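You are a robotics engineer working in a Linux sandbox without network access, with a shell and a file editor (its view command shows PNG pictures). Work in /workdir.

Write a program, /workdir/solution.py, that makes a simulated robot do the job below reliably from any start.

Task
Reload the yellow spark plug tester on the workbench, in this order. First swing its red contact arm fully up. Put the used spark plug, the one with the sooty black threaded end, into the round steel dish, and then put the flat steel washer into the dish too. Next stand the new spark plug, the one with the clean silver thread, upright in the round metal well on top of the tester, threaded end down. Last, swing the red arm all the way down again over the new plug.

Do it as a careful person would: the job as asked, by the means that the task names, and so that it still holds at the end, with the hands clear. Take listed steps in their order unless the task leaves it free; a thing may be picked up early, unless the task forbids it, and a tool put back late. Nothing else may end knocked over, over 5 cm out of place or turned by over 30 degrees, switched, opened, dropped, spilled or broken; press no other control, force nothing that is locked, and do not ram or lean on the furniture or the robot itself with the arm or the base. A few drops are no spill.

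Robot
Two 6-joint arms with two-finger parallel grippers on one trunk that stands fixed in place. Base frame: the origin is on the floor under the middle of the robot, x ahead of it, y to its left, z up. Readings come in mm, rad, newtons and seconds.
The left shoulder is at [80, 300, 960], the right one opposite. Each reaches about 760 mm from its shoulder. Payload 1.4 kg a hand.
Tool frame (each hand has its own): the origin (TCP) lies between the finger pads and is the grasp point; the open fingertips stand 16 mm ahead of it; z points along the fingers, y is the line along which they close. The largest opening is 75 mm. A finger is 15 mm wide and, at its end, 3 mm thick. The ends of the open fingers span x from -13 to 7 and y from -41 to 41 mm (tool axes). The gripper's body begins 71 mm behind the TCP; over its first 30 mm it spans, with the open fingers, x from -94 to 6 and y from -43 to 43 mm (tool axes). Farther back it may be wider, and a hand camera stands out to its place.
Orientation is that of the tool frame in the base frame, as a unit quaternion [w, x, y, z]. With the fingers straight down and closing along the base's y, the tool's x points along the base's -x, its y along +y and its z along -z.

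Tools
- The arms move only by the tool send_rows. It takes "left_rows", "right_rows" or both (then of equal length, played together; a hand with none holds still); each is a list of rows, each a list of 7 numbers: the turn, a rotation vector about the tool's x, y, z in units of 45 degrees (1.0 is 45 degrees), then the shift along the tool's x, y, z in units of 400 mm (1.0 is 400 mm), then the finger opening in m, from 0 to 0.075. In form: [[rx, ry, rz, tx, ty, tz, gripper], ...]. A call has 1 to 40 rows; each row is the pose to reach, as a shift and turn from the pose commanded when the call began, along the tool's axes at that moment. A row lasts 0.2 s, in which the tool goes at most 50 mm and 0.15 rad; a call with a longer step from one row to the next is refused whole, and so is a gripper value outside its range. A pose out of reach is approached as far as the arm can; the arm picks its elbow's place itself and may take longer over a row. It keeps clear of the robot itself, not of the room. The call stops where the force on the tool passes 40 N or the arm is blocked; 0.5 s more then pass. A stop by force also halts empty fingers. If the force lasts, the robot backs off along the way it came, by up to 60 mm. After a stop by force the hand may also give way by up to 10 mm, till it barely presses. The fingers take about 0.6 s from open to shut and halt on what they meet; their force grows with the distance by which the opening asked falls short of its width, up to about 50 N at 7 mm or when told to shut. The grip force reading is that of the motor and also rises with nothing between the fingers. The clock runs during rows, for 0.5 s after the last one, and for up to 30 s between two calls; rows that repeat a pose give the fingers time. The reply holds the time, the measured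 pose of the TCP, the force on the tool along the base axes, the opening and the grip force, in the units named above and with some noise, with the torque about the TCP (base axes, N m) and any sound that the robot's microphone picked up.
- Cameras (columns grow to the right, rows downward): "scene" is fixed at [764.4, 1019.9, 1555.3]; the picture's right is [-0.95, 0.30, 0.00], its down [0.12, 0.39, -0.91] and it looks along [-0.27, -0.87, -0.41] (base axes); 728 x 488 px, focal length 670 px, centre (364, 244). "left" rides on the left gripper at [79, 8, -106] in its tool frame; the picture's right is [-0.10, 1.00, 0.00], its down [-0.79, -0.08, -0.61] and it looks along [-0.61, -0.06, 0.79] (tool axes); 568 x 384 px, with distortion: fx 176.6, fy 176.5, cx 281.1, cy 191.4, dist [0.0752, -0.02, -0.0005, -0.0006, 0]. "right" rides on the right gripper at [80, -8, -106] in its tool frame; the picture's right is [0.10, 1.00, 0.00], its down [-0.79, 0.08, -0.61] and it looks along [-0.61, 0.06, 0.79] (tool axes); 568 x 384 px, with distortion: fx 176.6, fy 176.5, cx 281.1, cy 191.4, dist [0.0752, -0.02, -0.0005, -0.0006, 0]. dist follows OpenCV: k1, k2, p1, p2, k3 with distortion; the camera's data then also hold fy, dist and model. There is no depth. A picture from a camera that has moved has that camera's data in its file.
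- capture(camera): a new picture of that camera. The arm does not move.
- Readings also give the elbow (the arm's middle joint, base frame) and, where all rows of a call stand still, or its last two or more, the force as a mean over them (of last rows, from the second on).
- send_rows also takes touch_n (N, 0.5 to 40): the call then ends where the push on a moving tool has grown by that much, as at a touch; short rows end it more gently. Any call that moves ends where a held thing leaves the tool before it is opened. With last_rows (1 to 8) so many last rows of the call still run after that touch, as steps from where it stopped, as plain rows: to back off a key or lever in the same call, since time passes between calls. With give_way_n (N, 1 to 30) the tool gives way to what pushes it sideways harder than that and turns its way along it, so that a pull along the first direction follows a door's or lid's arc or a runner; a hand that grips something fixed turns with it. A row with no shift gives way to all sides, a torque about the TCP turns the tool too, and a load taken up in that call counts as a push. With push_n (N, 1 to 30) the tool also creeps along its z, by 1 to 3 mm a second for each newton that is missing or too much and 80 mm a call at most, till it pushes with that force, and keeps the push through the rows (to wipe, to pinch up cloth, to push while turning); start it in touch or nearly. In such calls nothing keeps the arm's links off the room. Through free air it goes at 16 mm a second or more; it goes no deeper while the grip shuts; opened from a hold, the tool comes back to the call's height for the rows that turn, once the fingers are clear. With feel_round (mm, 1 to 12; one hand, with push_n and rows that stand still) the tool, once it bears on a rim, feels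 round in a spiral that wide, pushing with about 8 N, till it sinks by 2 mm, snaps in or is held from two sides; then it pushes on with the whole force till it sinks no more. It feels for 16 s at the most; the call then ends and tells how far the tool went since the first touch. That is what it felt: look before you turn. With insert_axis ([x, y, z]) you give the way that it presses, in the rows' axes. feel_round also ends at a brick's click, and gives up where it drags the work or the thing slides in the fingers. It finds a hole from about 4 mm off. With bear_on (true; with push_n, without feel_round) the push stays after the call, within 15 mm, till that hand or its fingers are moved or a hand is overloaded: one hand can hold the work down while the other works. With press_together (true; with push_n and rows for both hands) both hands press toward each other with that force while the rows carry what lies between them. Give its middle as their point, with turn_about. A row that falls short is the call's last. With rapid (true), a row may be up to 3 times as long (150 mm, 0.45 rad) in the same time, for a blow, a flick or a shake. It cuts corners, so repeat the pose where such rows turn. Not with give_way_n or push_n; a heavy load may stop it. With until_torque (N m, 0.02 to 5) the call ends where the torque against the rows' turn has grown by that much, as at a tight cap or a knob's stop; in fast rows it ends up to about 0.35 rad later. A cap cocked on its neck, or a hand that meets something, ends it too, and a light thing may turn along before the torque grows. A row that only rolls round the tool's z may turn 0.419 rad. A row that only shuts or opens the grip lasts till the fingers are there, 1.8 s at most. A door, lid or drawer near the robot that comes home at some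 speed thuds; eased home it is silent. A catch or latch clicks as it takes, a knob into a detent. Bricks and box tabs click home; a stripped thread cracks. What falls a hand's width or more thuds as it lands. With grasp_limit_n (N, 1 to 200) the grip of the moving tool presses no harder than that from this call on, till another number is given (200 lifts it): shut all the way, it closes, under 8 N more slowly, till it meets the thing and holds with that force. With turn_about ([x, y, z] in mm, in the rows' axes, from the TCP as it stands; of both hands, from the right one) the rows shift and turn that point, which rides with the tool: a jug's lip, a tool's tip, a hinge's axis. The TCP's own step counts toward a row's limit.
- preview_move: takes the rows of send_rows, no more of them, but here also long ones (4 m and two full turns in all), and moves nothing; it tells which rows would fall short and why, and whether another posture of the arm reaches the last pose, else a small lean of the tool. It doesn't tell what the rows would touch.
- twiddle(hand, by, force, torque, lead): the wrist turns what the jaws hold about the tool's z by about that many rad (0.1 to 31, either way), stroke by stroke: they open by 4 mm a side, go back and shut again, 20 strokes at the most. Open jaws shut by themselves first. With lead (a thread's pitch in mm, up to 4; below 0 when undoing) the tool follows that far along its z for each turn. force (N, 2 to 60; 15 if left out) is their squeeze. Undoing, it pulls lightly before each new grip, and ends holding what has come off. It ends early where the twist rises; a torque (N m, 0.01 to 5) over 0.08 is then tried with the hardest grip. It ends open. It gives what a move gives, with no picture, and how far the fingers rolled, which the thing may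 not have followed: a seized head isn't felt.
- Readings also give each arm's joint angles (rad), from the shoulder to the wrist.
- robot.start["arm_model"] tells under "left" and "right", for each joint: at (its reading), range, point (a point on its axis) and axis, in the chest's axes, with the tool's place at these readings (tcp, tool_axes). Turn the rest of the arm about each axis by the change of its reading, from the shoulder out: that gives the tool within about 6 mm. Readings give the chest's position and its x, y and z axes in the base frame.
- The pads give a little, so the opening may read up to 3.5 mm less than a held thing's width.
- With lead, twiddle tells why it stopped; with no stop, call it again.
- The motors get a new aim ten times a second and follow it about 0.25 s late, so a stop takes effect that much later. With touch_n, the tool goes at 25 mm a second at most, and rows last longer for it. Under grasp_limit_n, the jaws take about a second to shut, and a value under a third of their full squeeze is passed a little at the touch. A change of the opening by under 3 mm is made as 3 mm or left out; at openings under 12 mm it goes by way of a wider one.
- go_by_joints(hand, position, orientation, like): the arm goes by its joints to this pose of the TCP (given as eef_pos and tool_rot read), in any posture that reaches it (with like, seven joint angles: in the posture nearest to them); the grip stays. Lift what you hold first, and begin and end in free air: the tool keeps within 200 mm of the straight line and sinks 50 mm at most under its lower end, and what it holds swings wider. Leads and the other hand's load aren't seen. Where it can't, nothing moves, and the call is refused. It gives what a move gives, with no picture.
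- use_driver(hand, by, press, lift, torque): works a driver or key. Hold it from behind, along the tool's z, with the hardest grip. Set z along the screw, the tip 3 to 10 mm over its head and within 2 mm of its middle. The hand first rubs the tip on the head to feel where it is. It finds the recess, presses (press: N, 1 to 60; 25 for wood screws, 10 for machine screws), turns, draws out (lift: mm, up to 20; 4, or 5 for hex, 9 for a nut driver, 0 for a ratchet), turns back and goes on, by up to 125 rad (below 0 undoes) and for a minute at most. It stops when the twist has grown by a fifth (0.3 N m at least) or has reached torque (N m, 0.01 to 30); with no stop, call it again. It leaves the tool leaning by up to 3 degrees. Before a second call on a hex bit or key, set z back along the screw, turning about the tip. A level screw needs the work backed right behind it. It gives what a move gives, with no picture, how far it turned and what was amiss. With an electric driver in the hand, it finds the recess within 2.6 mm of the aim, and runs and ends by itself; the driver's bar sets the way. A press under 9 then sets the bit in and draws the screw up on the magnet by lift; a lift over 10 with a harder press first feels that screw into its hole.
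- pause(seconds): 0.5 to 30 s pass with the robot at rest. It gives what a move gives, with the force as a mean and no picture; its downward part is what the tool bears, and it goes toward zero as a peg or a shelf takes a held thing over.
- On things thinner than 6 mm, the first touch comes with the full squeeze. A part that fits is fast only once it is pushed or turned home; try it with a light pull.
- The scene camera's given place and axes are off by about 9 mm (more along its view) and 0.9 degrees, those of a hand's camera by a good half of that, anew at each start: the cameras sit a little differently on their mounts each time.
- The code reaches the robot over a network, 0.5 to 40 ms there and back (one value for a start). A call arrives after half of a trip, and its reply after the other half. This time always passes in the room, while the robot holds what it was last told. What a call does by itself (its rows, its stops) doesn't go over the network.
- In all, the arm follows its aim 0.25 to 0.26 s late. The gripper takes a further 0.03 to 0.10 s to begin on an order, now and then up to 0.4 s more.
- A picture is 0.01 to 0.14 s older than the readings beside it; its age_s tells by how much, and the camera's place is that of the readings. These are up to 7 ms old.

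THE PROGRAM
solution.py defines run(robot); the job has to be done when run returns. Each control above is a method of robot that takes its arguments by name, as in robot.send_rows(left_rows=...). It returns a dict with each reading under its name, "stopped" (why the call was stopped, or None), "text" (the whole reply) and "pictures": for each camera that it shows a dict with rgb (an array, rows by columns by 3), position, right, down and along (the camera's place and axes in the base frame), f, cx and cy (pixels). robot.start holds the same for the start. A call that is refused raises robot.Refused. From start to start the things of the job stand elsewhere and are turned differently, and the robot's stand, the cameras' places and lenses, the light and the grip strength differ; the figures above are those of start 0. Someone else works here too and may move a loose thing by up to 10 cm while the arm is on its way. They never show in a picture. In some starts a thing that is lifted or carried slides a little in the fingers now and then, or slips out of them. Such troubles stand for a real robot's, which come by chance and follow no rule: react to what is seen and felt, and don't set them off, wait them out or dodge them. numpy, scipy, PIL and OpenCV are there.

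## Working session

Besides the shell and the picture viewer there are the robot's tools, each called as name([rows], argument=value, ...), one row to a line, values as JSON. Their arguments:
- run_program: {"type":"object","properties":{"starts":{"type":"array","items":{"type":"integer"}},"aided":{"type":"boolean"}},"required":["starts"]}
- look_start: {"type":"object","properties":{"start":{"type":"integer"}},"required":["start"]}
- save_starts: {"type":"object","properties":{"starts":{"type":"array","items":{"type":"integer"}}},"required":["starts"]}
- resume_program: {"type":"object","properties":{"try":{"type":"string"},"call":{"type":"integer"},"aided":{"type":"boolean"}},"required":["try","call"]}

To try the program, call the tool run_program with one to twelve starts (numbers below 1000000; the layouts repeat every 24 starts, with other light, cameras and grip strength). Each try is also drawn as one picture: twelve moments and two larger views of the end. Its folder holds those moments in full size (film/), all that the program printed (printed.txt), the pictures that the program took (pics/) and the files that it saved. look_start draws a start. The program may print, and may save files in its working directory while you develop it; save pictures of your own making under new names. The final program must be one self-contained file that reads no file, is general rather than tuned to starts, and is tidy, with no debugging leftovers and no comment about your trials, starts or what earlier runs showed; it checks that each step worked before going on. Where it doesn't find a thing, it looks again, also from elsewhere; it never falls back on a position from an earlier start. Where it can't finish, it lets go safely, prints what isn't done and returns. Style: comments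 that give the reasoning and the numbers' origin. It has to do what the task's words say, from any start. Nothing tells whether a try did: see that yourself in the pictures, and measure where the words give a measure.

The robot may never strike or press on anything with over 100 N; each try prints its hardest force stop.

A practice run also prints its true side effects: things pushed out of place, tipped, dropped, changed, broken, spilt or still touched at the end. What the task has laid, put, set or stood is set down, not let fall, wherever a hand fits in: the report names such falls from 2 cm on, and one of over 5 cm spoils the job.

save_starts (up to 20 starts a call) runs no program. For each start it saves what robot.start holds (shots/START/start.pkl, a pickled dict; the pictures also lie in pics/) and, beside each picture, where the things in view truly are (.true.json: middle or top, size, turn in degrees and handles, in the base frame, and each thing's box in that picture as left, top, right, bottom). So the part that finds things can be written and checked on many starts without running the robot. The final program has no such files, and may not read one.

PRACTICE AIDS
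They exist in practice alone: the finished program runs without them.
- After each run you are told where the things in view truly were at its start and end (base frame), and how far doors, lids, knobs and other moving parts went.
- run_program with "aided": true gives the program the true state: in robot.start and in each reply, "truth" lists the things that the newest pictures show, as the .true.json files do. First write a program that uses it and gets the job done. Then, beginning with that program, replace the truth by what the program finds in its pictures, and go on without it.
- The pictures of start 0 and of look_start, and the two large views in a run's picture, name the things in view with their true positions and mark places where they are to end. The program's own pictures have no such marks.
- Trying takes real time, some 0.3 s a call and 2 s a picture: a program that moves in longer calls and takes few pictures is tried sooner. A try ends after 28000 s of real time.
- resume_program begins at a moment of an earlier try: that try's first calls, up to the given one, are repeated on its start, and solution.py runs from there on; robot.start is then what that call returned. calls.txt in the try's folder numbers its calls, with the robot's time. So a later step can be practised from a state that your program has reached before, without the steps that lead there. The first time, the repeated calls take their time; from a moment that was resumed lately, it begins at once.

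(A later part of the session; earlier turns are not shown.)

run_program(starts=[1002,1010,19,201], aided=true)

```text
start 1002: the program ran to its end; ended at 421 s after 191 calls; force stops 0; side effects: none; picture: runs/033_start1002/film.png
truly, at the start (base frame, mm): tester contact arm middle [621.0, 35.0, 1035.0], turned to -4.0 degrees (shut 0.0, open 110.0); sooty spark plug middle [621.0, 90.0, 970.0], turned -180.0 degrees; parts dish middle [562.0, -118.0, 921.0], turned 7.0 degrees; washer middle [514.0, 1.0, 901.0], turned 94.0 degrees; new spark plug middle [646.0, 250.0, 910.0], turned 90.0 degrees; tester well top [621.0, 35.0, 959.0], turned 150.0 degrees; cleaner start key middle [684.0, 445.0, 944.0], slid to -0.0 (shut 0.0, open 2.0); test key middle [648.0, 100.0, 960.0], slid to -0.0 (shut 0.0, open 2.0); spark plug tester middle [630.0, 70.0, 968.0], turned -120.0 degrees; bench grinder switch middle [735.0, -310.0, 928.0], turned to -7.0 degrees (shut -7.0, open 7.0); right workbench drawer middle [697.0, 21.0, 778.0], slid to 0.0 (shut 0.0, open 415.0); ultrasonic cleaner middle [773.0, 500.0, 975.0], turned -90.0 degrees; bench grinder wheels middle [810.0, -310.0, 1025.0], turned to 0.0 degrees (shut 0.0, open 180.0)
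truly, at the end (base frame, mm): tester contact arm middle [623.0, 33.0, 1036.0], turned to -2.1 degrees (shut 0.0, open 110.0); sooty spark plug middle [551.0, -151.0, 924.0], turned 98.0 degrees; parts dish middle [562.0, -118.0, 921.0], turned 8.0 degrees; washer middle [525.0, -118.0, 915.0], turned 63.0 degrees; new spark plug middle [624.0, 33.0, 993.0], turned 77.0 degrees; tester well top [623.0, 33.0, 959.0], turned 151.0 degrees; cleaner start key middle [684.0, 445.0, 944.0], slid to -0.0 (shut 0.0, open 2.0); test key middle [648.0, 99.0, 960.0], slid to -0.0 (shut 0.0, open 2.0); spark plug tester middle [631.0, 68.0, 968.0], turned -119.0 degrees; bench grinder switch middle [735.0, -310.0, 928.0], turned to -7.0 degrees (shut -7.0, open 7.0)
truly, parts that move: tester contact arm turns from 0 (shut) to 110 (open) degrees: -4 at the start, -4 to 110 on the way, -2.1 at the end; cleaner start key slides from 0 (shut) to 2 (open) mm: -0 at the start, -0 to -0 on the way, -0 at the end; test key slides from 0 (shut) to 2 (open) mm: -0 at the start, -0 to -0 on the way, -0 at the end; bench grinder switch turns from -7 (shut) to 7 (open) degrees: -7 at the start, -7 to -7 on the way, -7 at the end; right workbench drawer slides from 0 (shut) to 415 (open) mm: 0 at the start, 0 to 0 on the way, 0 at the end; bench grinder wheels turns from 0 (shut) to 180 (open) degrees: 0 at the start, 0 to 0 on the way, 0 at the end; cleaner lid turns from 0 (shut) to 105 (open) degrees: -0 at the start, -0 to -0 on the way, -0 at the end
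Trying to stand the new plug in the well: the left hand can't get there with the new plug.
The tester is reloaded.

start 1010: the program ran to its end; ended at 375 s after 166 calls; force stops 0; side effects: none; picture: runs/033_start1010/film.png
truly, at the start (base frame, mm): tester contact arm middle [571.0, -65.0, 1035.0], turned to -4.0 degrees (shut 0.0, open 110.0); sooty spark plug middle [571.0, -10.0, 970.0], turned -180.0 degrees; parts dish middle [633.0, -286.0, 921.0], turned -70.0 degrees; washer middle [463.0, -187.0, 901.0], turned 94.0 degrees; new spark plug middle [596.0, 150.0, 910.0], turned 90.0 degrees; tester well top [571.0, -65.0, 959.0], turned 150.0 degrees; spark plug tester middle [580.0, -30.0, 968.0], turned -120.0 degrees; ultrasonic cleaner middle [723.0, 400.0, 975.0], turned -90.0 degrees; sanding block middle [540.0, 620.0, 915.0], turned -100.0 degrees; right workbench drawer middle [647.0, -79.0, 778.0], slid to 0.0 (shut 0.0, open 415.0); test key middle [598.0, 0.0, 960.0], slid to -0.0 (shut 0.0, open 2.0); cleaner lid middle [719.0, 400.0, 1054.0], turned to -0.0 degrees (shut 0.0, open 105.0); bench grinder wheels middle [760.0, -410.0, 1025.0], turned to 0.0 degrees (shut 0.0, open 180.0)
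truly, at the end (base frame, mm): tester contact arm middle [571.0, -66.0, 1036.0], turned to -2.2 degrees (shut 0.0, open 110.0); sooty spark plug middle [613.0, -255.0, 924.0], turned 128.0 degrees; parts dish middle [633.0, -285.0, 921.0], turned -68.0 degrees; washer middle [611.0, -309.0, 915.0], turned 96.0 degrees; new spark plug middle [572.0, -66.0, 993.0], turned 146.0 degrees; tester well top [571.0, -66.0, 959.0], turned 150.0 degrees; cleaner start key middle [634.0, 345.0, 944.0], slid to -0.0 (shut 0.0, open 2.0); bench grinder switch middle [685.0, -410.0, 928.0], turned to -7.0 degrees (shut -7.0, open 7.0); spark plug tester middle [580.0, -31.0, 968.0], turned -120.0 degrees; cleaner lid middle [719.0, 400.0, 1054.0], turned to -0.0 degrees (shut 0.0, open 105.0); bench grinder wheels middle [760.0, -410.0, 1025.0], turned to 0.0 degrees (shut 0.0, open 180.0); test key middle [598.0, 0.0, 960.0], slid to -0.0 (shut 0.0, open 2.0); ultrasonic cleaner middle [723.0, 400.0, 975.0], turned -90.0 degrees
truly, parts that move: tester contact arm turns from 0 (shut) to 110 (open) degrees: -4 at the start, -4 to 110 on the way, -2.2 at the end; right workbench drawer slides from 0 (shut) to 415 (open) mm: 0 at the start, 0 to 0 on the way, 0 at the end; test key slides from 0 (shut) to 2 (open) mm: -0 at the start, -0 to -0 on the way, -0 at the end; cleaner lid turns from 0 (shut) to 105 (open) degrees: -0 at the start, -0 to -0 on the way, -0 at the end; bench grinder wheels turns from 0 (shut) to 180 (open) degrees: 0 at the start, 0 to 0 on the way, 0 at the end; cleaner start key slides from 0 (shut) to 2 (open) mm: -0 at the start, -0 to -0 on the way, -0 at the end; bench grinder switch turns from -7 (shut) to 7 (open) degrees: -7 at the start, -7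 to -7 on the way, -7 at the end
The tester is reloaded.

start 19: the program ran to its end; ended at 343 s after 160 calls; force stops 0; side effects: none; picture: runs/033_start19/film.png
truly, at the start (base frame, mm): tester contact arm middle [621.0, -15.0, 1035.0], turned to -4.0 degrees (shut 0.0, open 110.0); sooty spark plug middle [621.0, 40.0, 970.0], turned -180.0 degrees; parts dish middle [618.0, -267.0, 921.0], turned -142.0 degrees; washer middle [597.0, -111.0, 901.0], turned 7.0 degrees; new spark plug middle [646.0, 200.0, 910.0], turned 90.0 degrees; tester well top [621.0, -15.0, 959.0], turned 150.0 degrees; cleaner start key middle [684.0, 395.0, 944.0], slid to -0.0 (shut 0.0, open 2.0); bench grinder switch middle [735.0, -360.0, 928.0], turned to -7.0 degrees (shut -7.0, open 7.0); test key middle [648.0, 50.0, 960.0], slid to -0.0 (shut 0.0, open 2.0); spark plug tester middle [630.0, 20.0, 968.0], turned -120.0 degrees; ultrasonic cleaner middle [773.0, 450.0, 975.0], turned -90.0 degrees; right workbench drawer middle [697.0, -29.0, 778.0], slid to 0.0 (shut 0.0, open 415.0); sanding block middle [590.0, 670.0, 915.0], turned -100.0 degrees; cleaner lid middle [769.0, 450.0, 1054.0], turned to -0.0 degrees (shut 0.0, open 105.0); bench grinder wheels middle [810.0, -360.0, 1025.0], turned to 0.0 degrees (shut 0.0, open 180.0)
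truly, at the end (base frame, mm): tester contact arm middle [621.0, -16.0, 1036.0], turned to -2.2 degrees (shut 0.0, open 110.0); sooty spark plug middle [601.0, -292.0, 924.0], turned 97.0 degrees; parts dish middle [618.0, -267.0, 921.0], turned -142.0 degrees; washer middle [597.0, -245.0, 915.0], turned -40.0 degrees; new spark plug middle [622.0, -17.0, 993.0], turned 97.0 degrees; tester well top [621.0, -16.0, 959.0], turned 150.0 degrees; cleaner start key middle [684.0, 395.0, 944.0], slid to -0.0 (shut 0.0, open 2.0); test key middle [647.0, 49.0, 960.0], slid to -0.0 (shut 0.0, open 2.0)
truly, parts that move: tester contact arm turns from 0 (shut) to 110 (open) degrees: -4 at the start, -4 to 110 on the way, -2.2 at the end; cleaner start key slides from 0 (shut) to 2 (open) mm: -0 at the start, -0 to -0 on the way, -0 at the end; bench grinder switch turns from -7 (shut) to 7 (open) degrees: -7 at the start, -7 to -7 on the way, -7 at the end; test key slides from 0 (shut) to 2 (open) mm: -0 at the start, -0 to -0 on the way, -0 at the end; right workbench drawer slides from 0 (shut) to 415 (open) mm: 0 at the start, 0 to 0 on the way, 0 at the end; cleaner lid turns from 0 (shut) to 105 (open) degrees: -0 at the start, -0 to -0 on the way, -0 at the end; bench grinder wheels turns from 0 (shut) to 180 (open) degrees: 0 at the start, 0 to 0 on the way, 0 at the end
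The tester is reloaded.

start 201: the program ran to its end; ended at 368 s after 170 calls; force stops 0; side effects: none; picture: runs/033_start201/film.png
truly, at the start (base frame, mm): tester contact arm middle [571.0, -65.0, 1035.0], turned to -4.0 degrees (shut 0.0, open 110.0); sooty spark plug middle [571.0, -10.0, 970.0], turned -180.0 degrees; parts dish middle [529.0, -288.0, 921.0], turned 74.0 degrees; washer middle [468.0, -63.0, 901.0], turned 136.0 degrees; new spark plug middle [596.0, 150.0, 910.0], turned 90.0 degrees; tester well top [571.0, -65.0, 959.0], turned 150.0 degrees; sanding block middle [540.0, 620.0, 915.0], turned -100.0 degrees; ultrasonic cleaner middle [723.0, 400.0, 975.0], turned -90.0 degrees; test key middle [598.0, 0.0, 960.0], slid to -0.0 (shut 0.0, open 2.0); cleaner lid middle [719.0, 400.0, 1054.0], turned to -0.0 degrees (shut 0.0, open 105.0); spark plug tester middle [580.0, -30.0, 968.0], turned -120.0 degrees; bench grinder switch middle [685.0, -410.0, 928.0], turned to -7.0 degrees (shut -7.0, open 7.0); right workbench drawer middle [647.0, -79.0, 778.0], slid to 0.0 (shut 0.0, open 415.0)
truly, at the end (base frame, mm): tester contact arm middle [572.0, -66.0, 1036.0], turned to -2.2 degrees (shut 0.0, open 110.0); sooty spark plug middle [517.0, -315.0, 924.0], turned 104.0 degrees; parts dish middle [529.0, -288.0, 921.0], turned 74.0 degrees; washer middle [496.0, -279.0, 915.0], turned 150.0 degrees; new spark plug middle [573.0, -65.0, 993.0], turned 86.0 degrees; tester well top [573.0, -66.0, 959.0], turned 151.0 degrees; cleaner start key middle [634.0, 345.0, 944.0], slid to -0.0 (shut 0.0, open 2.0); bench grinder switch middle [685.0, -410.0, 928.0], turned to -7.0 degrees (shut -7.0,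 open 7.0); cleaner lid middle [719.0, 400.0, 1054.0], turned to -0.0 degrees (shut 0.0, open 105.0); spark plug tester middle [581.0, -30.0, 968.0], turned -119.0 degrees; ultrasonic cleaner middle [723.0, 400.0, 975.0], turned -90.0 degrees; test key middle [598.0, 0.0, 960.0], slid to -0.0 (shut 0.0, open 2.0)
truly, parts that move: tester contact arm turns from 0 (shut) to 110 (open) degrees: -4 at the start, -4 to 110 on the way, -2.2 at the end; test key slides from 0 (shut) to 2 (open) mm: -0 at the start, -0 to -0 on the way, -0 at the end; cleaner lid turns from 0 (shut) to 105 (open) degrees: -0 at the start, -0 to -0 on the way, -0 at the end; bench grinder switch turns from -7 (shut) to 7 (open) degrees: -7 at the start, -7 to -7 on the way, -7 at the end; right workbench drawer slides from 0 (shut) to 415 (open) mm: 0 at the start, 0 to 0 on the way, 0 at the end; cleaner start key slides from 0 (shut) to 2 (open) mm: -0 at the start, -0 to -0 on the way, -0 at the end; bench grinder wheels turns from 0 (shut) to 180 (open) degrees: 0 at the start, 0 to 0 on the way, 0 at the end
Trying to put the washer into the dish: the washer slipped out of the fingers.
The tester is reloaded.
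```

```bash
cd /workdir && grep -E "PRINT|take new|hold|pose|stop|closed|soot \[" runs/033_start1002/dbg.txt | cut -c1-170 | tail -26; grep -h "\] soot" runs/033_*/dbg.txt | cut -c1-120
```

```text
[80] take new plug left grip 45.00 1.00
[80] pose left cost 0.01 [665.1 249.9 916.1] z [ 7.1 -0.2 -7.1] lean 0.00 room 0.19
[90] closed 11.50 seat [11.6 0. -3.7] seen [ 9.6 -1. -0.7] tip 0.52
[91] pose left cost 0.36 [578.5 249.2 915.9] z [ 1.8 -7.1 -6.8] lean 15.00 room 0.19
[103] take new plug left grip -10.00 1.00
[103] pose left cost 1.87 [581.5 247.9 918.3] z [ 2.6 1.6 -9.5] lean 15.00 room 0.15
[113] closed 11.40 seat [5.7 0. 9.1] seen [ 6.7 3.2 10.1] tip 0.03
[114] pose left cost 0.00 [ 623.7 30.6 1000.7] z [ 9.8 0. -1.7] lean 0.00 room 0.29
[119]   holds [  2.6 -32.6  -7.1] 0.23 [-0.9  0.4  1.2] 0.43 [ 5.8 33.9  9.7] 0.15
[119] hold [-0.9 0.4 1.2] 0.43 off [-1.5  0.2  1.5] (tilt 2) tilt 1.01
[119] pose left cost 0.00 [ 622.3 30.6 1000. ] z [ 9.9 0. -1.7] lean 0.00 room 0.29
[122]   holds [  6.  -36.4   0. ] 0.12 [-0.2  6.2  3.2] 0.36 [10.5 31.2  1.2] 0.11
[122] hold [-0.1 6.2 2.4] 0.36 off [1.8 0.5 1.3] (tilt 0) tilt 5.81
[122] PRINT Trying to stand the new plug in the well: the left hand can't get there with the new plug.
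[125] pose left cost 0.36 [594.9 256.2 922.5] z [ 2.6 -0.4 -9.6] lean 15.00 room 0.18
[135] take new plug left grip -10.00 1.00
[135] pose left cost 1.59 [593.8 252.4 918.3] z [ 3.1 0.4 -9.5] lean 15.00 room 0.21
[145] closed 11.40 seat [5.7 0. 9.1] seen [ 8.6 4.4 10.5] tip -0.20
[146] pose left cost 0.00 [ 623.7 30.6 1000.7] z [ 9.8 0. -1.7] lean 0.00 room 0.29
[151]   holds [  5.8 -35.6  -9.5] 0.16 [ 0.4 -0.2  1.2] 0.41 [ 3.  21.3  9.2] 0.20
[151] hold [ 0.4 -0.2 1.3] 0.41 off [-1.4  0.5  1.4] (tilt 1) tilt 0.08
[151] pose left cost 0.00 [ 622.6 30.6 1001.3] z [ 9.8 0. -1.8] lean 0.00 room 0.29
[154]   holds [  5.9 -48.   -4.7] 0.14 [1.8 1.1 0.4] 0.40 [ 5.9 35.3  9.2] 0.14
[154] hold [1.8 1.1 0.2] 0.40 off [-1.1 -0.1 -0.6] (tilt 1) tilt 0.92
[154] pose left cost 0.00 [ 622.5 30.6 1003. ] z [ 9.9 0. -1.6] lean 0.00 room 0.30
[191] PRINT The tester is reloaded.
[32] soot [9.2 8.9 8.8 7.4] [3.7 4.4]
[32] soot [8.9 8.1 8.1 7.4 7.4 6.3] [4.9 7.6 5.5 5.3]
[37] soot [ 8.9 8.1 8.1 7.4 7.4 6.3 10.2] [4.9 7.6 5.5 5.3]
[32] soot [10.3 10.9 10.7 12.3 10.9] [4.8 4.9 5.4 4.4]
[32] soot [10.4 10.4 7.4 9.5 8.9 10.3 9.5 9.1] [4.4 6.6 5.2 4.3 2.3]
```

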